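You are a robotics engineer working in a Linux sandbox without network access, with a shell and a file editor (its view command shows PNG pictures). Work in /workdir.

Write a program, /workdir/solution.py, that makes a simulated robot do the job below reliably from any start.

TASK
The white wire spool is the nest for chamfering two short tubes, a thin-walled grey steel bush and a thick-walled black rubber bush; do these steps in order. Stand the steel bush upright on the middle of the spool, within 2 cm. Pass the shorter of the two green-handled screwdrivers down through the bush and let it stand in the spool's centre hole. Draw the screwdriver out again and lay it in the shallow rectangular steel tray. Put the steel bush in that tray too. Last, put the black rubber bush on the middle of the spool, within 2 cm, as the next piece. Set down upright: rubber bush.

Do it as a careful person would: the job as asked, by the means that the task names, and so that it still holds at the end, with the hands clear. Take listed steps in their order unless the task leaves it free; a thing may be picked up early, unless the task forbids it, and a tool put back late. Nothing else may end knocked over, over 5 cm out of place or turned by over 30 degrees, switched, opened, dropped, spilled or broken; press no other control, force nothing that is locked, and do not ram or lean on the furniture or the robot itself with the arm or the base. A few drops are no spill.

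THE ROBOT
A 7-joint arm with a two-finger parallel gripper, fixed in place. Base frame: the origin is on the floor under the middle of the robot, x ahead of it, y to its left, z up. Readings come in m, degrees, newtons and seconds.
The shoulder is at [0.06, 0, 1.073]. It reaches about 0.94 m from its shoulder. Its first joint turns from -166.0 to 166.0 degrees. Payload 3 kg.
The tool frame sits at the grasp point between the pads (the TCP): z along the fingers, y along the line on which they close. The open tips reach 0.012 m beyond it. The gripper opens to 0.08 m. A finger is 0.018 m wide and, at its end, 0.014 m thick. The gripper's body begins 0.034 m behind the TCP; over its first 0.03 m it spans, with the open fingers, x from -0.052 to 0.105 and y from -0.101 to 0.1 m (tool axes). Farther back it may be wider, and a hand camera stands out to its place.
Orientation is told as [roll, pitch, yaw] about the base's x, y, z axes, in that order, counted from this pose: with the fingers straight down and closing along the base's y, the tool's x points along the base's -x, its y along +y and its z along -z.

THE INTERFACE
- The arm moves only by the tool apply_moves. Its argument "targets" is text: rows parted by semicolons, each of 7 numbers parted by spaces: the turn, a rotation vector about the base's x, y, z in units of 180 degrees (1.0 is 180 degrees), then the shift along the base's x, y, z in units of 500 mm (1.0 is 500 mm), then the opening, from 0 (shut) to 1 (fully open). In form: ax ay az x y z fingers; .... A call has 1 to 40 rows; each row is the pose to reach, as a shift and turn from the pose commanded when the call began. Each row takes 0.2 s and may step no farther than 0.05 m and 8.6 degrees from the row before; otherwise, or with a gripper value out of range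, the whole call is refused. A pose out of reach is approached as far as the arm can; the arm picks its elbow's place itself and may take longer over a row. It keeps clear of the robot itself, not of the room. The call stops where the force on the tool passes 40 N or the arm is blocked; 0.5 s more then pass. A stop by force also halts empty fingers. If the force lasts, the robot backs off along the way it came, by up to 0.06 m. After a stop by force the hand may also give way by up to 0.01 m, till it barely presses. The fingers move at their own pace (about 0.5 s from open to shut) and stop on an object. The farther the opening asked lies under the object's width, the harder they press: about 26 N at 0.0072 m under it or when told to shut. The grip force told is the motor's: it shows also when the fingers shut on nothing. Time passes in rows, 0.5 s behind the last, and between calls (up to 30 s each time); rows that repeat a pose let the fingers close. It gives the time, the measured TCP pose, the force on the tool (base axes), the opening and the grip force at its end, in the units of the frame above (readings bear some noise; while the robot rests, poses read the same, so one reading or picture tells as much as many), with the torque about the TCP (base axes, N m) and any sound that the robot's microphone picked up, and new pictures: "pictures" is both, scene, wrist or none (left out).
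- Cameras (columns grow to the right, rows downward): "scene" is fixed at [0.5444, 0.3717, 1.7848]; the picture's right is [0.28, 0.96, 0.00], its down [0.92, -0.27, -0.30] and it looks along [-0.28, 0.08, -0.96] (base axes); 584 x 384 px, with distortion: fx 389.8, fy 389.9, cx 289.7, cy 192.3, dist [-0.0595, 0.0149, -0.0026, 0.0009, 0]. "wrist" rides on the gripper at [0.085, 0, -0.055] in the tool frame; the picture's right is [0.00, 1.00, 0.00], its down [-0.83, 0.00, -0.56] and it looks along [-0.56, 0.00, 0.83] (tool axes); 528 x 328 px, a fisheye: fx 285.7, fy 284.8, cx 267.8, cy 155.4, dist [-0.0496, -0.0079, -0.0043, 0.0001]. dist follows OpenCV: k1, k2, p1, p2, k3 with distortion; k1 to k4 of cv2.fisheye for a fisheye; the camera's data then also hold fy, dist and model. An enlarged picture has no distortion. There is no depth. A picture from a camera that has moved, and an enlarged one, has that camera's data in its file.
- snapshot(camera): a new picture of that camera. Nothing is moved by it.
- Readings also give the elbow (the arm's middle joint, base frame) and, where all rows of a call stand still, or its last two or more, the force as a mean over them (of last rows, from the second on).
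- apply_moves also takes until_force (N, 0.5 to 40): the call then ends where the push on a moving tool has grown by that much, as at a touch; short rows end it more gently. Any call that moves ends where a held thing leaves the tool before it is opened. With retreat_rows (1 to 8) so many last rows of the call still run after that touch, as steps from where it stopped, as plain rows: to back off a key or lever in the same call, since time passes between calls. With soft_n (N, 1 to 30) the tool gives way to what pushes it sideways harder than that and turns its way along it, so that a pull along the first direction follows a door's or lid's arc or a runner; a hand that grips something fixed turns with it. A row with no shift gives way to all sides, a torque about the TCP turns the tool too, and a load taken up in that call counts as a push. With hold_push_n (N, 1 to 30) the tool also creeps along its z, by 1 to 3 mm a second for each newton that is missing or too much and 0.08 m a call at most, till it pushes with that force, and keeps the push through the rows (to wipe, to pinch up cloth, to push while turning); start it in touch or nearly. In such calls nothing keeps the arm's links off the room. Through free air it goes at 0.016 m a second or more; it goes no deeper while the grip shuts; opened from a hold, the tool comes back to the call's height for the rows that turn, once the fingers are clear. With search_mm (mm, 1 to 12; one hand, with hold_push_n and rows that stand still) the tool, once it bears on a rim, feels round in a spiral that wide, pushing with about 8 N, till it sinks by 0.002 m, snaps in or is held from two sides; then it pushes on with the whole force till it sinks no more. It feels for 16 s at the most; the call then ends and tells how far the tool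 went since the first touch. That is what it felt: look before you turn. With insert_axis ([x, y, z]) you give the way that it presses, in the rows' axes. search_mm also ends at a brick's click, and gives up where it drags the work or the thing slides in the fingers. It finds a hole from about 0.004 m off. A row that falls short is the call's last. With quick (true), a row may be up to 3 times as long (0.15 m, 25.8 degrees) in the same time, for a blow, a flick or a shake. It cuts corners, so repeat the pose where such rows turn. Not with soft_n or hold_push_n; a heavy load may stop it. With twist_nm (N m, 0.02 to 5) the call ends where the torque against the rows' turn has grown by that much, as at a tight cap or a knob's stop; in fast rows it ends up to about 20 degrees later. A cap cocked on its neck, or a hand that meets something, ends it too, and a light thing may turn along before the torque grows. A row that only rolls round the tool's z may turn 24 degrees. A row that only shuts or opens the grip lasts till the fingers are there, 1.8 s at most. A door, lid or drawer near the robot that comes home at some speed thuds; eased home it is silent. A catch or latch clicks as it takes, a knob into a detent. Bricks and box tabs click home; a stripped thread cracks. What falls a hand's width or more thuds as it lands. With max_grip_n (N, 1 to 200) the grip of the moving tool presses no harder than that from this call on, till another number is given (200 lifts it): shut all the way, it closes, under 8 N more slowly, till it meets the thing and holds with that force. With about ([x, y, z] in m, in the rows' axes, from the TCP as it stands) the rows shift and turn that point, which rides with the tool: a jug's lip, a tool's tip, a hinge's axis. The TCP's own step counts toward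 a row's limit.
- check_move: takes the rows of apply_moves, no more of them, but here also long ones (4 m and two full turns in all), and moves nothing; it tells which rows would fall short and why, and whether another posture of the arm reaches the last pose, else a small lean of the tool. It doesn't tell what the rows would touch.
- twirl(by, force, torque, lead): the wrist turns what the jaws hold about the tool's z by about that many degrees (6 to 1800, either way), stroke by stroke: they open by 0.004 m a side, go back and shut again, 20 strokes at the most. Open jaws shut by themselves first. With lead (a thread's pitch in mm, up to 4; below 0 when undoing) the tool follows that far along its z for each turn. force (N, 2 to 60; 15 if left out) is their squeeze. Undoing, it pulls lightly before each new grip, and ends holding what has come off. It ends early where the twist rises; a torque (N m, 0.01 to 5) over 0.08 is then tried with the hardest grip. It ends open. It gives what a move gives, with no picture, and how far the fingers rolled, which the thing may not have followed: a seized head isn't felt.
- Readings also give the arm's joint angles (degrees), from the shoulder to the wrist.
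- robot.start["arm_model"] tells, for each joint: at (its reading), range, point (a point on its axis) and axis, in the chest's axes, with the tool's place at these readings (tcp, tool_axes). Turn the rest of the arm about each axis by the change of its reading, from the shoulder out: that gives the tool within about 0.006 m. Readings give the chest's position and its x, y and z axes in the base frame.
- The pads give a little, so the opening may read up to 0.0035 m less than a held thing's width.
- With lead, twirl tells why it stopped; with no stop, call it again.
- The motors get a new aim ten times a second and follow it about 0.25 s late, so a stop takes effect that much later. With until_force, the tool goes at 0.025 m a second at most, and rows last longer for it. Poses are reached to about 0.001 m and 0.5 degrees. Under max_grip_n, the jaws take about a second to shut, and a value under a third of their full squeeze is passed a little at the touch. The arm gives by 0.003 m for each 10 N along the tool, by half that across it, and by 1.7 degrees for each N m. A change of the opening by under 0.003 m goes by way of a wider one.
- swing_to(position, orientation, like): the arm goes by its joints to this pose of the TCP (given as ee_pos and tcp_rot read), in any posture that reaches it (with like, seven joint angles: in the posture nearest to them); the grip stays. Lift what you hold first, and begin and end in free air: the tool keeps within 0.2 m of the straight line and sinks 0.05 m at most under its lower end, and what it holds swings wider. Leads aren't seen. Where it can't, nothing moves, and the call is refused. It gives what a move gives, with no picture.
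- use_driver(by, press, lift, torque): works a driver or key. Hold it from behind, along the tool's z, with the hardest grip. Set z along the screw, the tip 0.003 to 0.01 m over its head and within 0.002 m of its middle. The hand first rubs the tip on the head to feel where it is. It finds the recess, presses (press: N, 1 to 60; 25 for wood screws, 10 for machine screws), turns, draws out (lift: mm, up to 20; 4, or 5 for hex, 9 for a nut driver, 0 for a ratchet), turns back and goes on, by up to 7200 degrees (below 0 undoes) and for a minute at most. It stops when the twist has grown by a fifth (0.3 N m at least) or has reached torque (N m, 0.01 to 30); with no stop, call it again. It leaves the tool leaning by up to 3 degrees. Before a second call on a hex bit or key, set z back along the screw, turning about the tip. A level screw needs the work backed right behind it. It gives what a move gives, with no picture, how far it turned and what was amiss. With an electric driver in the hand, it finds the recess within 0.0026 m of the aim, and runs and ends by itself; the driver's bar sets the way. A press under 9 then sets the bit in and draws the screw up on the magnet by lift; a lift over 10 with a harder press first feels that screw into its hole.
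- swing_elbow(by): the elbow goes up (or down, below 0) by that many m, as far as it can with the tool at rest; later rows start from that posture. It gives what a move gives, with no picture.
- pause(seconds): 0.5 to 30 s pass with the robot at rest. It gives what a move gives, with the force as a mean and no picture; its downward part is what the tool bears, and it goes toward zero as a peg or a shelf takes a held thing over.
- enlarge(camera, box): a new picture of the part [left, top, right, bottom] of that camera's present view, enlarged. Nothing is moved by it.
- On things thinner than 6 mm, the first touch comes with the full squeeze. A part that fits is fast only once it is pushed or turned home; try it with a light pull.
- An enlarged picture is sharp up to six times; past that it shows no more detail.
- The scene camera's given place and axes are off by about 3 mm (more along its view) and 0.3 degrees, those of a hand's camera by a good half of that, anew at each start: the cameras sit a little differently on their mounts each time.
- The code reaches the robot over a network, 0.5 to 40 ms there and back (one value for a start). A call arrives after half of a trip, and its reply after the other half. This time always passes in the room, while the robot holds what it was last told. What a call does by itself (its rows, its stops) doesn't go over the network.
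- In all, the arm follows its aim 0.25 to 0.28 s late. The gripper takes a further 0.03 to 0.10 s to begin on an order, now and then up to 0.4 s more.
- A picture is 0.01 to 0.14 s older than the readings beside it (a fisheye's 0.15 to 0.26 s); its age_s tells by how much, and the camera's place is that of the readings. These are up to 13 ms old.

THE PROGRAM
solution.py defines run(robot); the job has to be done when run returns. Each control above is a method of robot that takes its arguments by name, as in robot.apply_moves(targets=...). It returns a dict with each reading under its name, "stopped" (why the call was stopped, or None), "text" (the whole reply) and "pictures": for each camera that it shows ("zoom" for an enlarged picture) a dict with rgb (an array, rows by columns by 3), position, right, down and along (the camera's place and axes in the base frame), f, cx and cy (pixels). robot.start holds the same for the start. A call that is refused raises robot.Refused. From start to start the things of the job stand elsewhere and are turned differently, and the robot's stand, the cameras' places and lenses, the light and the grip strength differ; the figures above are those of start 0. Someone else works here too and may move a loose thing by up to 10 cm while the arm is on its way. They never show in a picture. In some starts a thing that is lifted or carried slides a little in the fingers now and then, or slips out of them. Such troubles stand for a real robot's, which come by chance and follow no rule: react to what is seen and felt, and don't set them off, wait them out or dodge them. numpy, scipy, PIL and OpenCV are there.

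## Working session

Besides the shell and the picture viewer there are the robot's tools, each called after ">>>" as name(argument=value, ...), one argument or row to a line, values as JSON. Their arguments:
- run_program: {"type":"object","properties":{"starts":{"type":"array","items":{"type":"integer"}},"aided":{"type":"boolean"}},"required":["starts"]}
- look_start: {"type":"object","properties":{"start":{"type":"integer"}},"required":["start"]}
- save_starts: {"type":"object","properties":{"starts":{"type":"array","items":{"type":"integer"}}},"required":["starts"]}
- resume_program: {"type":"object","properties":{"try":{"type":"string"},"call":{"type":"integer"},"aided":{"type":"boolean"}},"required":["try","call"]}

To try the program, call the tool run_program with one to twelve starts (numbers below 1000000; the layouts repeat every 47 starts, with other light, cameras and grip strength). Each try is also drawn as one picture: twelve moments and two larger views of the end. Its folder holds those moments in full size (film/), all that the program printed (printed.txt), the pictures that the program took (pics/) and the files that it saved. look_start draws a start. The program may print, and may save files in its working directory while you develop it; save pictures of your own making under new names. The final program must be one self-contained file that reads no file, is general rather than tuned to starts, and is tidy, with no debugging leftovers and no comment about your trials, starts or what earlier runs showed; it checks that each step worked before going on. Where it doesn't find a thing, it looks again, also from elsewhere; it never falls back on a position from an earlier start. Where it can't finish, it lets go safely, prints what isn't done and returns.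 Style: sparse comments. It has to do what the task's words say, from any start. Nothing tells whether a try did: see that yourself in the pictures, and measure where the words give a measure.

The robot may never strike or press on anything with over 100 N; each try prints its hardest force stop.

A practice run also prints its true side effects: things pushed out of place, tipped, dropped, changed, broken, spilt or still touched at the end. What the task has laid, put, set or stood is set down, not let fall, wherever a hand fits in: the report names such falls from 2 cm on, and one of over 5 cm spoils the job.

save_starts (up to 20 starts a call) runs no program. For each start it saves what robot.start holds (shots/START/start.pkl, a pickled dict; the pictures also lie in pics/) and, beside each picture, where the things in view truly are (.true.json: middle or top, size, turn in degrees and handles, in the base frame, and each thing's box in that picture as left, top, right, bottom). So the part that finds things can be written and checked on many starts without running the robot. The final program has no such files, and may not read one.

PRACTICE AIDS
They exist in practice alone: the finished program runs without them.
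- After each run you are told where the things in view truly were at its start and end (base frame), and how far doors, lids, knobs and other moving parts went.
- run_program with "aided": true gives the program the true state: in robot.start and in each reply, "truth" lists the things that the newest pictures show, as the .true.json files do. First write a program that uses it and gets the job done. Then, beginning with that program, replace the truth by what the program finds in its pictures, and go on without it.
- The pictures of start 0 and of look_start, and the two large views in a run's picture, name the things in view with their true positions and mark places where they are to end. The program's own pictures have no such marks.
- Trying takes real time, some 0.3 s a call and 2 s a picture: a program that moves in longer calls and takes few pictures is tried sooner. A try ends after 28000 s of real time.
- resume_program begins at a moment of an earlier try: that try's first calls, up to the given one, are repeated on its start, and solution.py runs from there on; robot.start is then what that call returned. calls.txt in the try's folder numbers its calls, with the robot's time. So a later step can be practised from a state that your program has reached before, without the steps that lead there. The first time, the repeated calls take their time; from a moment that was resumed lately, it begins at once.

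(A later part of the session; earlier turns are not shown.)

>>> run_program(
  starts=[282,283,284,285,286,287,288,289,290,291,292,293],
  aided=true,
)

```text
start 282: the program ran to its end; ended at 244 s after 173 calls; force stops 0; side effects: none; picture: runs/021_start282/film.png
truly, at the start (base frame, m): steel bush middle [0.121, 0.771, 0.77], turned -105.0 degrees; winding wire spool middle [0.343, 0.432, 0.787], turned -9.0 degrees; short screwdriver middle [0.016, 0.673, 0.77], turned -6.0 degrees; parts tray top [0.502, 0.639, 0.764], turned 156.0 degrees; hard rubber bush middle [0.561, 0.319, 0.773], turned 148.0 degrees; winding wire middle [0.251, 0.38, 0.76]
truly, at the end (base frame, m): steel bush middle [0.52, 0.591, 0.774], turned 155.0 degrees; winding wire spool middle [0.343, 0.432, 0.787], turned -9.0 degrees; short screwdriver middle [0.502, 0.64, 0.774], turned -23.0 degrees; parts tray top [0.502, 0.639, 0.764], turned 156.0 degrees; hard rubber bush middle [0.344, 0.431, 0.828], turned 180.0 degrees; parts tray middle [0.502, 0.639, 0.772], turned 156.0 degrees; plastic tub middle [0.714, 0.488, 0.803], turned 135.0 degrees; slot insulating paper middle [0.68, 0.734, 0.76], its own corners [[0.723, 0.756, 0.76], [0.65, 0.771, 0.76], [0.637, 0.712, 0.76], [0.711, 0.697, 0.76]], 100% lying open; leather wallet middle [0.771, 0.683, 0.774], turned 121.0 degrees; finned motor housing middle [0.655, 0.888, 0.827], turned 135.0 degrees; winding wire middle [0.251, 0.38, 0.76]; thin screwdriver middle [0.456, 0.917, 0.766], turned -98.0 degrees
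truly, parts that move: combination pliers handle turns from 0 (shut) to 32 (open) degrees: 0 at the start, 0 to 0 on the way, 0 at the end; tare key slides from 0 (shut) to 2 (open) mm: -0 at the start, -0 to -0 on the way, -0 at the end

start 283: the program ran to its end; ended at 255 s after 180 calls; force stops 0; side effects: none; picture: runs/021_start283/film.png
truly, at the start (base frame, m): steel bush middle [0.634, 0.164, 0.77], turned -46.0 degrees; winding wire spool middle [0.517, 0.212, 0.788], turned 0.0 degrees; short screwdriver middle [0.533, 0.474, 0.77], turned 115.0 degrees; parts tray top [0.781, 0.119, 0.764], turned 2.0 degrees; hard rubber bush middle [0.407, 0.016, 0.773], turned 24.0 degrees
truly, at the end (base frame, m): steel bush middle [0.745, 0.076, 0.774], turned -118.0 degrees; winding wire spool middle [0.517, 0.212, 0.788], turned 0.0 degrees; short screwdriver middle [0.783, 0.119, 0.774], turned -23.0 degrees; parts tray top [0.781, 0.119, 0.764], turned 2.0 degrees; hard rubber bush middle [0.517, 0.212, 0.829], turned 69.0 degrees; parts tray middle [0.781, 0.119, 0.772], turned 2.0 degrees; thin screwdriver middle [0.921, 0.276, 0.766], turned -143.0 degrees; finned motor housing middle [1.042, 0.115, 0.827], turned 90.0 degrees; slot insulating paper middle [0.95, -0.012, 0.76], its own corners [[0.996, -0.027, 0.76], [0.955, 0.036, 0.76], [0.904, 0.003, 0.76], [0.945, -0.06, 0.76]], 100% lying open; hexagonal pot middle [0.943, 0.365, 0.78], turned 96.0 degrees; combination pliers handle middle [0.87, 0.457, 0.767], turned to 0.0 degrees (shut 0.0, open 32.0); grey fan top cover middle [0.758, 0.522, 0.833], turned 130.0 degrees; combination pliers middle [0.851, 0.464, 0.767], turned -144.0 degrees; plastic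 tub middle [0.8, -0.21, 0.803], turned 90.0 degrees; grey fan stator middle [0.758, 0.522, 0.853], turned 130.0 degrees; leather wallet middle [0.978, -0.112, 0.774], turned 76.0 degrees
truly, parts that move: combination pliers handle turns from 0 (shut) to 32 (open) degrees: 0 at the start, 0 to 0 on the way, 0 at the end; tare key slides from 0 (shut) to 2 (open) mm: -0 at the start, -0 to -0 on the way, -0 at the end

start 284: the program ran to its end; ended at 280 s after 203 calls; force stops 0; side effects: none; picture: runs/021_start284/film.png
truly, at the start (base frame, m): steel bush middle [0.214, 0.63, 0.77], turned 165.0 degrees; winding wire spool middle [0.33, 0.53, 0.787], turned -78.0 degrees; short screwdriver middle [0.043, 0.788, 0.77], turned -48.0 degrees; parts tray top [0.417, 0.72, 0.764], turned -44.0 degrees; hard rubber bush middle [0.569, 0.313, 0.773], turned -126.0 degrees
truly, at the end (base frame, m): steel bush middle [0.414, 0.776, 0.774], turned -89.0 degrees; winding wire spool middle [0.33, 0.53, 0.787], turned -78.0 degrees; short screwdriver middle [0.432, 0.7, 0.774], turned -19.0 degrees; parts tray top [0.417, 0.72, 0.764], turned -44.0 degrees; hard rubber bush middle [0.331, 0.531, 0.828], turned -94.0 degrees; parts tray middle [0.417, 0.72, 0.772], turned -44.0 degrees; winding wire middle [0.292, 0.661, 0.775]; finned motor housing middle [0.62, 0.924, 0.827], turned 135.0 degrees; thin screwdriver middle [0.421, 0.952, 0.766], turned -98.0 degrees; slot insulating paper middle [0.645, 0.769, 0.76], its own corners [[0.688, 0.791, 0.76], [0.614, 0.806, 0.76], [0.602, 0.748, 0.76], [0.675, 0.732, 0.76]], 100% lying open; hexagonal pot middle [0.373, 1.031, 0.78], turned 141.0 degrees; combination pliers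 handle middle [0.256, 1.044, 0.767], turned to 0.0 degrees (shut 0.0, open 32.0); leather wallet middle [0.736, 0.718, 0.774], turned 121.0 degrees; plastic tub middle [0.679, 0.523, 0.803], turned 135.0 degrees; combination pliers middle [0.238, 1.036, 0.767], turned -99.0 degrees; grey fan top cover middle [0.132, 1.011, 0.833], turned 175.0 degrees
truly, parts that move: combination pliers handle turns from 0 (shut) to 32 (open) degrees: 0 at the start, 0 to 0 on the way, 0 at the end; tare key slides from 0 (shut) to 2 (open) mm: -0 at the start, -0 to -0 on the way, -0 at the end

start 285: the program ran to its end; ended at 357 s after 271 calls; force stops 0; side effects: none; picture: runs/021_start285/film.png
truly, at the start (base frame, m): steel bush middle [0.572, 0.555, 0.77], turned 160.0 degrees; winding wire spool middle [0.45, 0.02, 0.788], turned 64.0 degrees; short screwdriver middle [0.445, 0.489, 0.77], turned -23.0 degrees; parts tray top [0.774, 0.077, 0.764], turned -83.0 degrees; hard rubber bush middle [0.621, 0.048, 0.773], turned 1.0 degrees; winding wire middle [0.5, -0.015, 0.767]; parts tray middle [0.774, 0.077, 0.772], turned -83.0 degrees
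truly, at the end (base frame, m): steel bush middle [0.809, 0.113, 0.774], turned -176.0 degrees; winding wire spool middle [0.45, 0.02, 0.788], turned 64.0 degrees; short screwdriver middle [0.775, 0.072, 0.774], turned -58.0 degrees; parts tray top [0.774, 0.077, 0.764], turned -83.0 degrees; hard rubber bush middle [0.45, 0.02, 0.829], turned 0.0 degrees; parts tray middle [0.774, 0.077, 0.772], turned -83.0 degrees; slot insulating paper middle [0.95, 0.088, 0.76], its own corners [[0.996, 0.073, 0.76], [0.955, 0.136, 0.76], [0.904, 0.103, 0.76], [0.945, 0.04, 0.76]], 100% lying open; plastic tub middle [0.8, -0.11, 0.803], turned 90.0 degrees; finned motor housing middle [1.042, 0.215, 0.827], turned 90.0 degrees; leather wallet middle [0.978, -0.012, 0.774], turned 76.0 degrees; thin screwdriver middle [0.921, 0.376, 0.766], turned -143.0 degrees; winding wire middle [0.5, -0.015, 0.767]; burnt fan stator middle [1.06, -0.17, 0.837], turned 110.0 degrees; hexagonal pot middle [0.943, 0.465, 0.78], turned 96.0 degrees; burnt fan bottom cover middle [1.06, -0.17, 0.778], turned 110.0 degrees
truly, parts that move: combination pliers handle turns from 0 (shut) to 32 (open) degrees: 0 at the start, 0 to 0 on the way, 0 at the end; tare key slides from 0 (shut) to 2 (open) mm: -0 at the start, -0 to -0 on the way, -0 at the end
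the steel bush slipped out of the fingers; trying again
the steel bush slipped out of the fingers; trying again
the rubber bush slipped out of the fingers; trying again

start 286: the program ran to its end; ended at 269 s after 199 calls; force stops 0; side effects: none; picture: runs/021_start286/film.png
truly, at the start (base frame, m): steel bush middle [0.221, 0.693, 0.77], turned 141.0 degrees; winding wire spool middle [0.39, 0.495, 0.787], turned -156.0 degrees; short screwdriver middle [0.322, 0.658, 0.77], turned 52.0 degrees; parts tray top [0.573, 0.663, 0.764], turned 35.0 degrees; hard rubber bush middle [0.492, 0.346, 0.773], turned -18.0 degrees
truly, at the end (base frame, m): steel bush middle [0.564, 0.615, 0.774], turned -162.0 degrees; winding wire spool middle [0.39, 0.495, 0.787], turned -156.0 degrees; short screwdriver middle [0.572, 0.666, 0.774], turned 35.0 degrees; parts tray top [0.573, 0.663, 0.764], turned 35.0 degrees; hard rubber bush middle [0.391, 0.496, 0.828], turned 13.0 degrees; parts tray middle [0.573, 0.663, 0.772], turned 35.0 degrees; winding wire middle [0.441, 0.591, 0.777]; plastic tub middle [0.75, 0.523, 0.803], turned 135.0 degrees; slot insulating paper middle [0.716, 0.769, 0.76], its own corners [[0.758, 0.791, 0.76], [0.685, 0.806, 0.76], [0.673, 0.748, 0.76], [0.746, 0.732, 0.76]], 100% lying open; leather wallet middle [0.806, 0.718, 0.774], turned 121.0 degrees; finned motor housing middle [0.691, 0.924, 0.827], turned 135.0 degrees
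truly, parts that move: combination pliers handle turns from 0 (shut) to 32 (open) degrees: 0 at the start, 0 to 0 on the way, 0 at the end

start 287: the program ran to its end; ended at 245 s after 167 calls; force stops 0; side effects: none; picture: runs/021_start287/film.png
truly, at the start (base frame, m): steel bush middle [0.109, 0.662, 0.77], turned 158.0 degrees; winding wire spool middle [0.328, 0.615, 0.787], turned 165.0 degrees; short screwdriver middle [-0.003, 0.714, 0.77], turned -159.0 degrees; parts tray top [0.521, 0.675, 0.764], turned -53.0 degrees; hard rubber bush middle [0.461, 0.52, 0.773], turned 95.0 degrees
truly, at the end (base frame, m): steel bush middle [0.47, 0.685, 0.774], turned -108.0 degrees; winding wire spool middle [0.328, 0.615, 0.787], turned 165.0 degrees; short screwdriver middle [0.525, 0.677, 0.774], turned 102.0 degrees; parts tray top [0.521, 0.675, 0.764], turned -53.0 degrees; winding wire middle [0.41, 0.673, 0.78]; parts tray middle [0.521, 0.675, 0.772], turned -53.0 degrees; slot insulating paper middle [0.645, 0.769, 0.76], its own corners [[0.688, 0.791, 0.76], [0.614, 0.806, 0.76], [0.602, 0.748, 0.76], [0.675, 0.732, 0.76]], 100% lying open; finned motor housing middle [0.62, 0.924, 0.827], turned 135.0 degrees; thin screwdriver middle [0.421, 0.952, 0.766], turned -98.0 degrees; plastic tub middle [0.679, 0.523, 0.803], turned 135.0 degrees; hexagonal pot middle [0.373, 1.031, 0.78], turned 141.0 degrees; leather wallet middle [0.736, 0.718, 0.774], turned 121.0 degrees; combination pliers handle middle [0.256, 1.044, 0.767], turned to 0.0 degrees (shut 0.0, open 32.0); combination pliers middle [0.238, 1.035, 0.767], turned -99.0 degrees; grey fan top cover middle [0.132, 1.011, 0.833], turned 175.0 degrees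; grey fan stator middle [0.132, 1.011, 0.853], turned 175.0 degrees
truly, parts that move: combination pliers handle turns from 0 (shut) to 32 (open) degrees: 0 at the start, 0 to 0 on the way, 0 at the end; tare key slides from 0 (shut) to 2 (open) mm: -0 at the start, -0 to -0 on the way, -0 at the end

start 288: the program ran to its end; ended at 311 s after 235 calls; force stops 0; side effects: none; picture: runs/021_start288/film.png
truly, at the start (base frame, m): steel bush middle [0.303, 0.552, 0.77], turned -35.0 degrees; winding wire spool middle [0.257, 0.445, 0.787], turned -168.0 degrees; short screwdriver middle [0.215, 0.607, 0.77], turned 78.0 degrees; parts tray top [0.539, 0.629, 0.764], turned 47.0 degrees; hard rubber bush middle [0.472, 0.22, 0.773], turned -156.0 degrees; winding wire middle [0.32, 0.529, 0.78]
truly, at the end (base frame, m): steel bush middle [0.489, 0.63, 0.774], turned -140.0 degrees; winding wire spool middle [0.257, 0.445, 0.787], turned -168.0 degrees; short screwdriver middle [0.54, 0.63, 0.774], turned 48.0 degrees; parts tray top [0.539, 0.629, 0.764], turned 47.0 degrees; hard rubber bush middle [0.256, 0.444, 0.828], turned -111.0 degrees; parts tray middle [0.539, 0.629, 0.772], turned 47.0 degrees; winding wire middle [0.303, 0.541, 0.774]; slot insulating paper middle [0.716, 0.699, 0.76], its own corners [[0.758, 0.72, 0.76], [0.685, 0.736, 0.76], [0.673, 0.677, 0.76], [0.746, 0.662, 0.76]], 100% lying open; finned motor housing middle [0.691, 0.853, 0.827], turned 135.0 degrees; thin screwdriver middle [0.491, 0.882, 0.766], turned -98.0 degrees; plastic tub middle [0.75, 0.453, 0.803], turned 135.0 degrees; leather wallet middle [0.806, 0.647, 0.774], turned 121.0 degrees; hexagonal pot middle [0.444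, 0.96, 0.78], turned 141.0 degrees; combination pliers handle middle [0.327, 0.974, 0.767], turned to 0.0 degrees (shut 0.0, open 32.0)
truly, parts that move: combination pliers handle turns from 0 (shut) to 32 (open) degrees: 0 at the start, 0 to 0 on the way, 0 at the end

start 289: the program ran to its end; ended at 270 s after 202 calls; force stops 0; side effects: none; picture: runs/021_start289/film.png
truly, at the start (base frame, m): steel bush middle [0.141, 0.788, 0.77], turned 64.0 degrees; winding wire spool middle [0.376, 0.506, 0.787], turned -29.0 degrees; short screwdriver middle [0.185, 0.536, 0.77], turned -34.0 degrees; parts tray top [0.557, 0.615, 0.764], turned 99.0 degrees; hard rubber bush middle [0.566, 0.358, 0.773], turned -155.0 degrees; winding wire middle [0.272, 0.488, 0.762]
truly, at the end (base frame, m): steel bush middle [0.524, 0.574, 0.774], turned 86.0 degrees; winding wire spool middle [0.376, 0.506, 0.787], turned -29.0 degrees; short screwdriver middle [0.555, 0.615, 0.774], turned 99.0 degrees; parts tray top [0.557, 0.615, 0.764], turned 99.0 degrees; hard rubber bush middle [0.376, 0.504, 0.828], turned -138.0 degrees; parts tray middle [0.557, 0.615, 0.772], turned 99.0 degrees; plastic tub middle [0.785, 0.488, 0.803], turned 135.0 degrees; winding wire middle [0.272, 0.488, 0.762]; slot insulating paper middle [0.751, 0.734, 0.76], its own corners [[0.794, 0.756, 0.76], [0.72, 0.771, 0.76], [0.708, 0.712, 0.76], [0.781, 0.697, 0.76]], 100% lying open; leather wallet middle [0.842, 0.683, 0.774], turned 121.0 degrees; finned motor housing middle [0.726, 0.888, 0.827], turned 135.0 degrees; thin screwdriver middle [0.527, 0.917, 0.766], turned -98.0 degrees
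truly, parts that move: combination pliers handle turns from 0 (shut) to 32 (open) degrees: 0 at the start, 0 to 0 on the way, 0 at the end; tare key slides from 0 (shut) to 2 (open) mm: -0 at the start, -0 to -0 on the way, -0 at the end

start 290: the program ran to its end; ended at 230 s after 175 calls; force stops 0; side effects: none; picture: runs/021_start290/film.png
truly, at the start (base frame, m): steel bush middle [0.246, 0.666, 0.77], turned -42.0 degrees; winding wire spool middle [0.282, 0.493, 0.787], turned -150.0 degrees; short screwdriver middle [0.012, 0.583, 0.77], turned -18.0 degrees; parts tray top [0.522, 0.457, 0.764], turned 40.0 degrees; hard rubber bush middle [0.575, 0.322, 0.773], turned -51.0 degrees; winding wire middle [0.325, 0.595, 0.776]; parts tray middle [0.522, 0.457, 0.772], turned 40.0 degrees
truly, at the end (base frame, m): steel bush middle [0.526, 0.405, 0.774], turned -138.0 degrees; winding wire spool middle [0.282, 0.493, 0.787], turned -150.0 degrees; short screwdriver middle [0.529, 0.457, 0.774], turned 39.0 degrees; parts tray top [0.522, 0.457, 0.764], turned 40.0 degrees; hard rubber bush middle [0.282, 0.493, 0.828], turned -21.0 degrees; parts tray middle [0.522, 0.457, 0.772], turned 40.0 degrees; plastic tub middle [0.714, 0.417, 0.803], turned 135.0 degrees; winding wire middle [0.325, 0.595, 0.776]; slot insulating paper middle [0.68, 0.663, 0.76], its own corners [[0.723, 0.685, 0.76], [0.65, 0.7, 0.76], [0.637, 0.642, 0.76], [0.711, 0.626, 0.76]], 100% lying open; leather wallet middle [0.771, 0.612, 0.774], turned 121.0 degrees
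truly, parts that move: combination pliers handle turns from 0 (shut) to 32 (open) degrees: 0 at the start, 0 to 0 on the way, 0 at the end; tare key slides from 0 (shut) to 2 (open) mm: -0 at the start, -0 to -0 on the way, -0 at the end

start 291: the program ran to its end; ended at 281 s after 213 calls; force stops 0; side effects: none; picture: runs/021_start291/film.png
truly, at the start (base frame, m): steel bush middle [0.676, 0.49, 0.77], turned -95.0 degrees; winding wire spool middle [0.656, 0.069, 0.787], turned -176.0 degrees; short screwdriver middle [0.516, 0.584, 0.77], turned 69.0 degrees; parts tray top [0.756, 0.274, 0.764], turned 33.0 degrees; hard rubber bush middle [0.55, 0.137, 0.773], turned 118.0 degrees
truly, at the end (base frame, m): steel bush middle [0.767, 0.327, 0.774], turned -151.0 degrees; winding wire spool middle [0.656, 0.069, 0.787], turned -176.0 degrees; short screwdriver middle [0.757, 0.27, 0.774], turned 8.0 degrees; parts tray top [0.756, 0.274, 0.764], turned 33.0 degrees; hard rubber bush middle [0.656, 0.068, 0.828], turned 100.0 degrees; parts tray middle [0.756, 0.274, 0.772], turned 33.0 degrees; winding wire middle [0.735, 0.143, 0.778]; grey fan top cover middle [0.858, 0.622, 0.833], turned 130.0 degrees; thin screwdriver middle [1.021, 0.376, 0.766], turned -143.0 degrees; grey fan stator middle [0.858, 0.622, 0.853], turned 130.0 degrees; grey fan bottom cover middle [0.858, 0.622, 0.794], turned 130.0 degrees; hexagonal pot middle [1.043, 0.465, 0.78], turned 96.0 degrees; combination pliers handle middle [0.97, 0.557, 0.767], turned to 0.0 degrees (shut 0.0, open 32.0); combination pliers middle [0.951, 0.564, 0.767], turned -144.0 degrees; finned motor housing middle [1.142, 0.215, 0.827], turned 90.0 degrees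; notebook middle [0.89, 0.659, 0.768], turned 50.0 degrees
truly, parts that move: combination pliers handle turns from 0 (shut) to 32 (open) degrees: 0 at the start, 0 to 0 on the way, 0 at the end; tare key slides from 0 (shut) to 2 (open) mm: -0 at the start, -0 to -0 on the way, -0 at the end
the steel bush slipped out of the fingers; trying again
the screwdriver did not go through the bush into the hole; trying again

start 292: the program ran to its end; ended at 396 s after 323 calls; force stops 0; side effects: none; picture: runs/021_start292/film.png
truly, at the start (base frame, m): steel bush middle [0.237, 0.689, 0.77], turned -155.0 degrees; winding wire spool middle [0.261, 0.518, 0.787], turned -56.0 degrees; short screwdriver middle [0.217, 0.759, 0.77], turned -128.0 degrees; parts tray top [0.566, 0.636, 0.764], turned 135.0 degrees; hard rubber bush middle [0.461, 0.499, 0.773], turned -7.0 degrees; winding wire middle [0.16, 0.55, 0.76]
truly, at the end (base frame, m): steel bush middle [0.565, 0.581, 0.774], turned 125.0 degrees; winding wire spool middle [0.261, 0.518, 0.787], turned -56.0 degrees; short screwdriver middle [0.59, 0.622, 0.774], turned -21.0 degrees; parts tray top [0.566, 0.636, 0.764], turned 135.0 degrees; hard rubber bush middle [0.261, 0.518, 0.828], turned 6.0 degrees; parts tray middle [0.566, 0.636, 0.772], turned 135.0 degrees; plastic tub middle [0.75, 0.523, 0.803], turned 135.0 degrees; slot insulating paper middle [0.716, 0.769, 0.76], its own corners [[0.758, 0.791, 0.76], [0.685, 0.806, 0.76], [0.673, 0.748, 0.76], [0.746, 0.732, 0.76]], 100% lying open; leather wallet middle [0.806, 0.718, 0.774], turned 121.0 degrees; finned motor housing middle [0.691, 0.924, 0.827], turned 135.0 degrees
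truly, parts that move: combination pliers handle turns from 0 (shut) to 32 (open) degrees: 0 at the start, 0 to 0 on the way, 0 at the end
the steel bush slipped out of the fingers; trying again
the steel bush slipped out of the fingers; trying again
the steel bush slipped out of the fingers; trying again

start 293: the program ran to its end; ended at 242 s after 175 calls; force stops 0; side effects: none; picture: runs/021_start293/film.png
truly, at the start (base frame, m): steel bush middle [0.221, 0.626, 0.77], turned -25.0 degrees; winding wire spool middle [0.349, 0.416, 0.787], turned -43.0 degrees; short screwdriver middle [0.344, 0.563, 0.77], turned -36.0 degrees; parts tray top [0.428, 0.739, 0.764], turned 138.0 degrees; hard rubber bush middle [0.445, 0.474, 0.773], turned 101.0 degrees
truly, at the end (base frame, m): steel bush middle [0.405, 0.763, 0.774], turned -124.0 degrees; winding wire spool middle [0.349, 0.416, 0.787], turned -43.0 degrees; short screwdriver middle [0.451, 0.72, 0.774], turned 8.0 degrees; parts tray top [0.428, 0.739, 0.764], turned 138.0 degrees; hard rubber bush middle [0.35, 0.416, 0.828], turned 131.0 degrees; parts tray middle [0.428, 0.739, 0.772], turned 138.0 degrees; thin screwdriver middle [0.491, 0.952, 0.766], turned -98.0 degrees; grey fan top cover middle [0.202, 1.011, 0.833], turned 175.0 degrees; hexagonal pot middle [0.444, 1.031, 0.78], turned 141.0 degrees; grey fan stator middle [0.202, 1.011, 0.853], turned 175.0 degrees; grey fan bottom cover middle [0.202, 1.011, 0.794], turned 175.0 degrees; combination pliers handle middle [0.327, 1.044, 0.767], turned to 0.0 degrees (shut 0.0, open 32.0); combination pliers middle [0.309, 1.036, 0.767], turned -99.0 degrees; finned motor housing middle [0.691,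 0.924, 0.827], turned 135.0 degrees; slot insulating paper middle [0.716, 0.769, 0.76], its own corners [[0.758, 0.791, 0.76], [0.685, 0.806, 0.76], [0.673, 0.748, 0.76], [0.746, 0.732, 0.76]], 100% lying open; notebook middle [0.199, 1.06, 0.768], turned 95.0 degrees
truly, parts that move: combination pliers handle turns from 0 (shut) to 32 (open) degrees: 0 at the start, 0 to 0 on the way, 0 at the end
```

```bash
cd /workdir && python chk.py 021; ls runs | tail -20; wc -l solution.py; cat build.sh
```

```text
021_start282 steel off 1.4 tilt 0, tip z 0.759 | rubber off 1.4 tilt 0 steel tilt 0 | picks 5 drags 0 search 1 miss 0 CHECK 0
021_start283 steel off 1.0 tilt 1, tip z 0.759 | rubber off 0.0 tilt 1 steel tilt 0 | picks 5 drags 0 search 1 miss 1 CHECK 0
021_start284 steel off 2.2 tilt 0, tip z 0.759 | rubber off 1.4 tilt 0 steel tilt 0 | picks 6 drags 0 search 1 miss 0 CHECK 0
021_start285 steel off 1.4 tilt 1, tip z 0.760 | rubber off 0.0 tilt 1 steel tilt 0 | picks 8 drags 0 search 1 miss 0 CHECK 0
021_start286 steel off 1.4 tilt 0, tip z 0.759 | rubber off 1.4 tilt 0 steel tilt 0 | picks 6 drags 0 search 0 miss 0 CHECK 0
021_start287 steel off 1.4 tilt 0, tip z 0.759 | rubber off 1.0 tilt 0 steel tilt 0 | picks 5 drags 0 search 0 miss 0 CHECK 0
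021_start288 steel off 1.0 tilt 0, tip z 0.759 | rubber off 1.4 tilt 0 steel tilt 0 | picks 5 drags 3 search 1 miss 0 CHECK 0
021_start289 steel off 1.4 tilt 0, tip z 0.759 | rubber off 2.0 tilt 0 steel tilt 0 | picks 5 drags 0 search 0 miss 0 CHECK 0
021_start290 steel off 2.8 tilt 0, tip z 0.759 | rubber off 0.0 tilt 0 steel tilt 0 | picks 5 drags 0 search 0 miss 0 CHECK 0
021_start291 steel off 1.0 tilt 0, tip z 0.759 | rubber off 1.0 tilt 0 steel tilt 0 | picks 6 drags 0 search 0 miss 0 CHECK 0
021_start292 steel off 1.4 tilt 0, tip z 0.759 | rubber off 0.0 tilt 0 steel tilt 0 | picks 9 drags 0 search 0 miss 1 CHECK 0
021_start293 steel off 2.2 tilt 0, tip z 0.759 | rubber off 1.0 tilt 0 steel tilt 0 | picks 5 drags 0 search 0 miss 0 CHECK 0
018_start37
018_start40
018_start42
018_start44
018_start46
020_start117
020_start23
020_start27
021_start282
021_start283
021_start284
021_start285
021_start286
021_start287
021_start288
021_start289
021_start290
021_start291
021_start292
021_start293
1902 solution.py
#!/bin/bash
cd /workdir
cat src/a_head.py src/b_arm.py src/c_vision.py src/c2_driver.py src/c3_map.py src/d_job.py "$@" > solution.py && python -c "import ast;ast.parse(open('solution.py').read())" && wc -l solution.py
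```

```bash
cd /workdir && ./build.sh && cp -r src old/src_021 && cat src/a_head.py src/b_arm.py
```

```text
1822 solution.py
"""Nest a steel bush on the spool, pass a screwdriver through it, clear both into the tray, nest the rubber bush."""
from collections import namedtuple
from contextlib import suppress

import cv2
import numpy as np
from scipy import ndimage, optimize
from scipy.spatial.transform import Rotation

BENCH = 0.76
SPOOL_TOP, SPOOL_RADIUS, HOLE_RADIUS = BENCH + 0.055, 0.056, 0.010
TRAY_FLOOR, TRAY_RIM, TRAY_HALF = BENCH + 0.004, BENCH + 0.025, np.array([0.110, 0.075])

Tube = namedtuple('Tube', 'outer inner height lying_height')
BUSHES = {'steel': Tube(0.016, 0.01385, 0.020, 0.0157), 'rubber': Tube(0.0147, 0.004, 0.026, 0.013)}
# The steel bush's wall is thicker at its foot than at its top.
STEEL_FOOT = Tube(0.0164, 0.0134, 0.020, 0.0157)

# Along the screwdriver, from the middle of its grip toward its tip.
BUTT, COLLAR, TIP, GRIP_RADIUS = -0.023, 0.045, 0.100, 0.010

NAMES = {'spool': 'spool', 'tray': 'tray', 'steel': 'steel bush', 'rubber': 'rubber bush',
         'driver': 'short screwdriver'}
LOOSE = ('driver', 'steel', 'rubber')
HELD_WIDTH = {'steel': (0.028, 0.035), 'rubber': (0.021, 0.032), 'driver': (0.014, 0.024)}
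OPEN_WIDTH = {'steel': 0.050, 'rubber': 0.048, 'driver': 0.040}
FULL_WIDTH = 0.08

CAMERA_PLACE = np.array([0.085, 0.0, -0.055])
CAMERA_ALONG, CAMERA_DOWN = np.array([-0.562, 0.0, 0.827]), np.array([-0.827, 0.0, -0.562])
REACH, WIRE_REACH = 0.98, 0.32

MAST = np.array([-0.16, 0.168, 0.0])
# Postures that fold the arm back over its shoulder, past the mast, and unfold it in front.
ROUND_THE_MAST = np.radians([[50, -45, 75, 110, 30, 110, 95], [75, -80, 35, 100, 25, 110, 60],
                             [75, -80, 0, 110, 25, 110, 45], [60, -52, 0, 122, 12, 88, 45],
                             [45, -25, 0, 135, 0, 65, 45]])

UP = np.array([0.0, 0.0, 1.0])
HAND_DOWN = np.diag([-1.0, 1.0, -1.0])
NO_POINTS = np.empty((0, 3))

Thing = namedtuple('Thing', 'centre axis')
Pose = namedtuple('Pose', 'p R')
Step = namedtuple('Step', 'name placings target words')


class Setback(Exception):
    """A step did not go as planned; the job looks again and goes on from what it sees."""


class Slip(Setback):
    def __init__(self, name):
        super().__init__(f'the {NAMES[name]} slipped out of the fingers')
        self.name = name


class Lost(Exception):
    """A thing of the job is nowhere to be seen."""


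def unit(v):
    return v / (np.linalg.norm(v, axis=-1, keepdims=True) + 1e-12)


def heading(degrees):
    a = np.radians(degrees)
    return np.stack([np.cos(a), np.sin(a), np.zeros_like(a)], -1)


def bearing(v):
    return np.degrees(np.arctan2(v[..., 1], v[..., 0]))


def level_distance(a, b):
    return np.linalg.norm(a[..., :2] - b[..., :2], axis=-1)


def at_height(p, z):
    return np.array([p[0], p[1], z])


def best_fit(fits):
    return max(fits, key=lambda fit: fit[0])


def upright(thing):
    return abs(thing.axis[2]) > 0.9


def top_up(thing):
    return thing.axis[2] > 0.9


def hand_axes(azimuth, tilt):
    """Tool axes with the camera toward `azimuth`, and the fingers leaning that way by `tilt`."""
    ahead, t = heading(azimuth), np.radians(tilt)
    x, z = ahead * np.cos(t) + UP * np.sin(t), ahead * np.sin(t) - UP * np.cos(t)
    return np.column_stack([x, np.cross(z, x), z])


def to_tool(pose, thing):
    return Thing(pose.R.T @ (thing.centre - pose.p), pose.R.T @ thing.axis)


def to_room(pose, thing):
    return Thing(pose.p + pose.R @ thing.centre, pose.R @ thing.axis)


def shifted(pose, by):
    return Pose(pose.p + by, pose.R)


def raised(pose, by):
    return shifted(pose, by * UP)


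def tray_distance(tray, points):
    """Signed level distance from the tray's rim, below zero inside."""
    offset = points - tray.centre
    q = np.abs(np.stack([offset @ tray.axis, offset @ np.cross(UP, tray.axis)], -1)) - TRAY_HALF
    return np.linalg.norm(np.maximum(q, 0), axis=-1) + np.minimum(q.max(-1), 0)


def floor_under(things, point):
    if 'spool' in things and level_distance(point, things['spool'].centre) < SPOOL_RADIUS:
        return SPOOL_TOP
    return TRAY_FLOOR if 'tray' in things and tray_distance(things['tray'], point) < 0 else BENCH


def box_points(xs, ys, zs, spacing):
    ranges = [np.linspace(a, b, max(2, int(abs(b - a) / spacing) + 2)) for a, b in (xs, ys, zs)]
    return np.stack(np.meshgrid(*ranges), -1).reshape(-1, 3)


def finger_points(width):
    parts = []
    for side in (1, -1):
        y = side * (width / 2 + np.array([0, 0.014, 0.027]))
        parts += [box_points((-0.009, 0.009), y[:2], (-0.012, 0.012), 0.01),
                  box_points((-0.011, 0.011), y[1:], (-0.034, -0.022), 0.012)]
    return np.vstack(parts)


HAND_POINTS = np.vstack([
    box_points((-0.019, 0.019), (-0.103, 0.103), (-0.034, -0.036), 0.02),
    box_points((-0.031, 0.031), (-0.103, 0.103), (-0.08, -0.12), 0.04),
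    box_points((-0.054, -0.03), (-0.017, 0.017), (-0.047, -0.088), 0.025),
    box_points((0.074, 0.098), (-0.014, 0.014), (-0.051, -0.088), 0.025),
    box_points((0.104, 0.109), (-0.014, 0.014), (-0.065, -0.08), 0.03),
    box_points((-0.045, 0.045), (-0.09, 0.06), (-0.125, -0.17), 0.05)])


def body_spheres(name, thing):
    """Centres and radii of spheres that together stand for a bush or the screwdriver."""
    if name == 'driver':
        along = np.linspace(BUTT + 0.006, TIP - 0.003, 15)
        return thing.centre + along[:, None] * thing.axis, np.where(along < COLLAR - 0.004, GRIP_RADIUS, 0.003)
    tube = BUSHES[name]
    return thing.centre[None], np.array([np.hypot(tube.outer, tube.height / 2)])


class Kinematics:
    def __init__(self, start):
        model, chest = start['arm_model'], np.array(start['chest position'])
        self.zero = np.radians(model['at'])
        self.low, self.high = np.radians(model['range']).T
        self.points, self.axes = np.array(model['point']) + chest, unit(np.array(model['axis']))
        self.tcp, self.tool = np.array(model['tcp']) + chest, np.array(model['tool_axes']).T
        self.shoulder = self.points[1]
        self.skews = np.array([np.cross(np.eye(3), axis) for axis in self.axes])

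    def forward(self, q):
        """Tool places, tool axes, joint points and joint axes for a batch of postures."""
        n = len(q)
        R, shift = np.tile(np.eye(3), (n, 1, 1)), np.zeros((n, 3))
        points, axes = np.empty((n, 7, 3)), np.empty((n, 7, 3))
        for j, skew in enumerate(self.skews):
            points[:, j], axes[:, j] = R @ self.points[j] + shift, R @ self.axes[j]
            angle = (q[:, j] - self.zero[j])[:, None, None]
            R = R @ (np.eye(3) + np.sin(angle) * skew + (1 - np.cos(angle)) * (skew @ skew))
            shift = points[:, j] - R @ self.points[j]
        return R @ self.tcp + shift, R @ self.tool, points, axes

    def solve(self, poses, steps=50):
        """Elbow-up postures for the poses, and how awkward each is (infinite when out of reach)."""
        p, R = np.array([pose.p for pose in poses]), np.array([pose.R for pose in poses])
        middle, half = (self.high + self.low) / 2, (self.high - self.low) / 2
        q = np.tile(np.radians([0.0, 20, 0, 110, 0, 50, 0]), (len(p), 1))
        q[:, 0] = np.radians(bearing(p - 0.2 * R[:, :, 2] - self.shoulder))
        roll = q[:, 0] + np.radians(90 - bearing(R[:, :, 1]))
        q[:, 6] = (roll - middle[6] + np.pi) % (2 * np.pi) - np.pi + middle[6]
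        for step in range(steps):
            at, turn, points, axes = self.forward(q)
            error = np.c_[p - at, 0.3 * Rotation.from_matrix(R @ turn.transpose(0, 2, 1)).as_rotvec()]
            miss = np.linalg.norm(error, axis=1)
            error *= np.minimum(1, 0.1 / (miss + 1e-9))[:, None]
            Jt = np.concatenate([np.cross(axes, at[:, None] - points), 0.3 * axes], 2)
            J = Jt.transpose(0, 2, 1)
            inward = -0.15 * ((q - middle) / half) ** 5 * (step < steps - 10)
            rest = np.linalg.solve(J @ Jt + 6e-4 * np.eye(6), error[..., None] - J @ inward[..., None])
            q = np.clip(q + inward + (Jt @ rest)[..., 0], self.low, self.high)
        room = np.degrees(np.minimum(q - self.low, self.high - q))
        room[:, 3] = np.minimum(room[:, 3], np.degrees(q[:, 3]) - 26)
        cost = np.sum(np.maximum(0, 1 - room / 30) ** 2, 1) * 3 + 0.3 * np.abs(q[:, 2]) + 0.2 * np.abs(q[:, 4])
        return q, np.where((miss < 0.001) & (room.min(1) > 2), cost, np.inf)


def between(a, b, step=0.04, turn=7.0):
    """Evenly spaced poses on the straight way from a to b, without a."""
    spin = Rotation.from_matrix(b.R @ a.R.T).as_rotvec()
    n = int(max(np.linalg.norm(b.p - a.p) / step, np.degrees(np.linalg.norm(spin)) / turn)) + 1
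    return [Pose(a.p + (b.p - a.p) * k / n, Rotation.from_rotvec(spin * k / n).as_matrix() @ a.R)
            for k in range(1, n + 1)]


class Arm:
    def __init__(self, robot):
        self.robot, self.kinematics = robot, Kinematics(robot.start)
        self.held, self.in_hand = None, None
        self.opening = FULL_WIDTH
        self.read(robot.start)
        self.aim = self.pose

    def read(self, reply):
        R = Rotation.from_euler('xyz', reply['tcp_rot'], degrees=True).as_matrix() @ HAND_DOWN
        self.pose = Pose(np.array(reply['ee_pos'], float), R)
        self.joints, self.width = np.radians(reply['joint angles']), reply['gripper_width']

    def rows(self, poses):
        rows, last = [], np.zeros(3)
        for p, R in poses:
            turn = Rotation.from_matrix(R @ self.aim.R.T).as_rotvec()
            last = min(turn, turn - 2 * np.pi * unit(turn), key=lambda option: np.linalg.norm(option - last))
            rows.append([*last / np.pi, *(p - self.aim.p) / 0.5, self.opening / FULL_WIDTH])
        return ';'.join(' '.join(f'{value:.5f}' for value in row) for row in rows)

    def can_follow(self, poses):
        stride = len(poses) // 36 + 1
        try:
            reply = self.robot.check_move(targets=self.rows(poses[:-1:stride] + poses[-1:]))
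        except self.robot.Refused:
            return False
        return 'fall short' not in reply['text']

    def follow(self, poses, **options):
        """Go through the poses; False where the arm was stopped or fell short."""
        for first in range(0, len(poses), 24):
            part = poses[first:first + 24]
            reply = self.robot.apply_moves(targets=self.rows(part), **options)
            self.read(reply)
            arrived = not reply['stopped'] and np.linalg.norm(self.pose.p - part[-1].p) < 0.015
            self.aim = part[-1] if arrived else self.pose
            self.check_hold()
            if not arrived:
                return False
        return True

    def check_hold(self):
        if self.held and self.width < 0.6 * HELD_WIDTH[self.held][0]:
            name, self.held = self.held, None
            raise Slip(name)

    def go(self, poses):
        if not self.follow(poses + poses[-1:]):
            raise Setback('the arm was stopped on its way')

    def move(self, pose, step=0.03):
        self.go(between(self.aim, pose, step))

    def settle(self, pose):
        """Move to the pose and take out what the arm falls short of it."""
        self.move(pose, 0.015)
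        for _ in range(3):
            if np.linalg.norm(self.pose.p - pose.p) < 0.0008:
                break
            self.aim = Pose(self.pose.p, self.aim.R)
            self.move(pose, 0.002)

    def lower(self, z, slow_from, force=3.0):
        """Go straight down to the height z, more slowly near the end; True where a touch ended it."""
        near, end = (Pose(at_height(self.aim.p, min(height, self.aim.p[2])), self.aim.R) for height in (slow_from, z))
        return not (self.follow(between(self.aim, near, 0.005), until_force=force)
                    and self.follow(between(near, end, 0.002), until_force=force))

    def rise(self, by, step=0.012):
        self.move(raised(self.aim, by), step)

    def drag(self, by):
        """Slide the hand along while it presses lightly on what is under it."""
        self.follow(between(self.aim, shifted(self.aim, by), 0.004), hold_push_n=4)
        self.aim = Pose(self.pose.p, self.aim.R)

    def swing(self, pose, joints):
        angles = Rotation.from_matrix(pose.R @ HAND_DOWN).as_euler('xyz', degrees=True)
        try:
            reply = self.robot.swing_to(position=pose.p.tolist(), orientation=angles.tolist(),
                                        like=np.degrees(joints).tolist())
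        except self.robot.Refused:
            return False
        self.read(reply)
        self.aim = self.pose
        self.check_hold()
        return not reply['stopped']

    def come_round_mast(self):
        """Where the forearm lies behind the mast on the robot's stand, bring it round to the front."""
        elbow, wrist = self.kinematics.forward(self.joints[None])[2][0, 3:5]
        ahead = unit((wrist - elbow) * [1, 1, 0])
        if ahead @ (MAST - elbow) < 0.1 or np.cross(ahead, MAST - elbow)[2] > 0.07:
            return
        for p, R, joints in zip(*self.kinematics.forward(ROUND_THE_MAST)[:2], ROUND_THE_MAST):
            if not self.swing(Pose(p, R), joints):
                raise Setback('the arm could not get round the mast')

    def open(self, width):
        self.held = None
        for self.opening in np.linspace(self.width, width, 3)[1:].clip(0, FULL_WIDTH):
            self.follow([self.aim] * 2)

    def grip(self, name, thing):
        self.opening = 0.0
        self.follow([self.aim] * 4)
        low, high = HELD_WIDTH[name]
        if not low < self.width < high:
            self.open(OPEN_WIDTH[name])
            raise Setback(f'the fingers did not get the {NAMES[name]}')
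        centre, axis = to_tool(self.pose, thing)
        self.held, self.in_hand = name, Thing(centre * [1, 0, 1], unit(axis * [1, 0, 1]))

    def wait(self, seconds):
        self.read(self.robot.pause(seconds=seconds))
        self.check_hold()

    def spheres(self, joints=None):
        """Centres and radii of spheres that cover the arm's links."""
        _, _, points, axes = self.kinematics.forward((self.joints if joints is None else joints)[None])
        chain = [self.kinematics.shoulder - 0.3 * UP, *points[0, [1, 3, 5, 6]], points[0, 6] + 0.05 * axes[0, 6]]
        centres = np.vstack([np.linspace(a, b, 8) for a, b in zip(chain, chain[1:])])
        return centres, np.repeat([0.11, 0.12, 0.125, 0.08, 0.06], 8)
```

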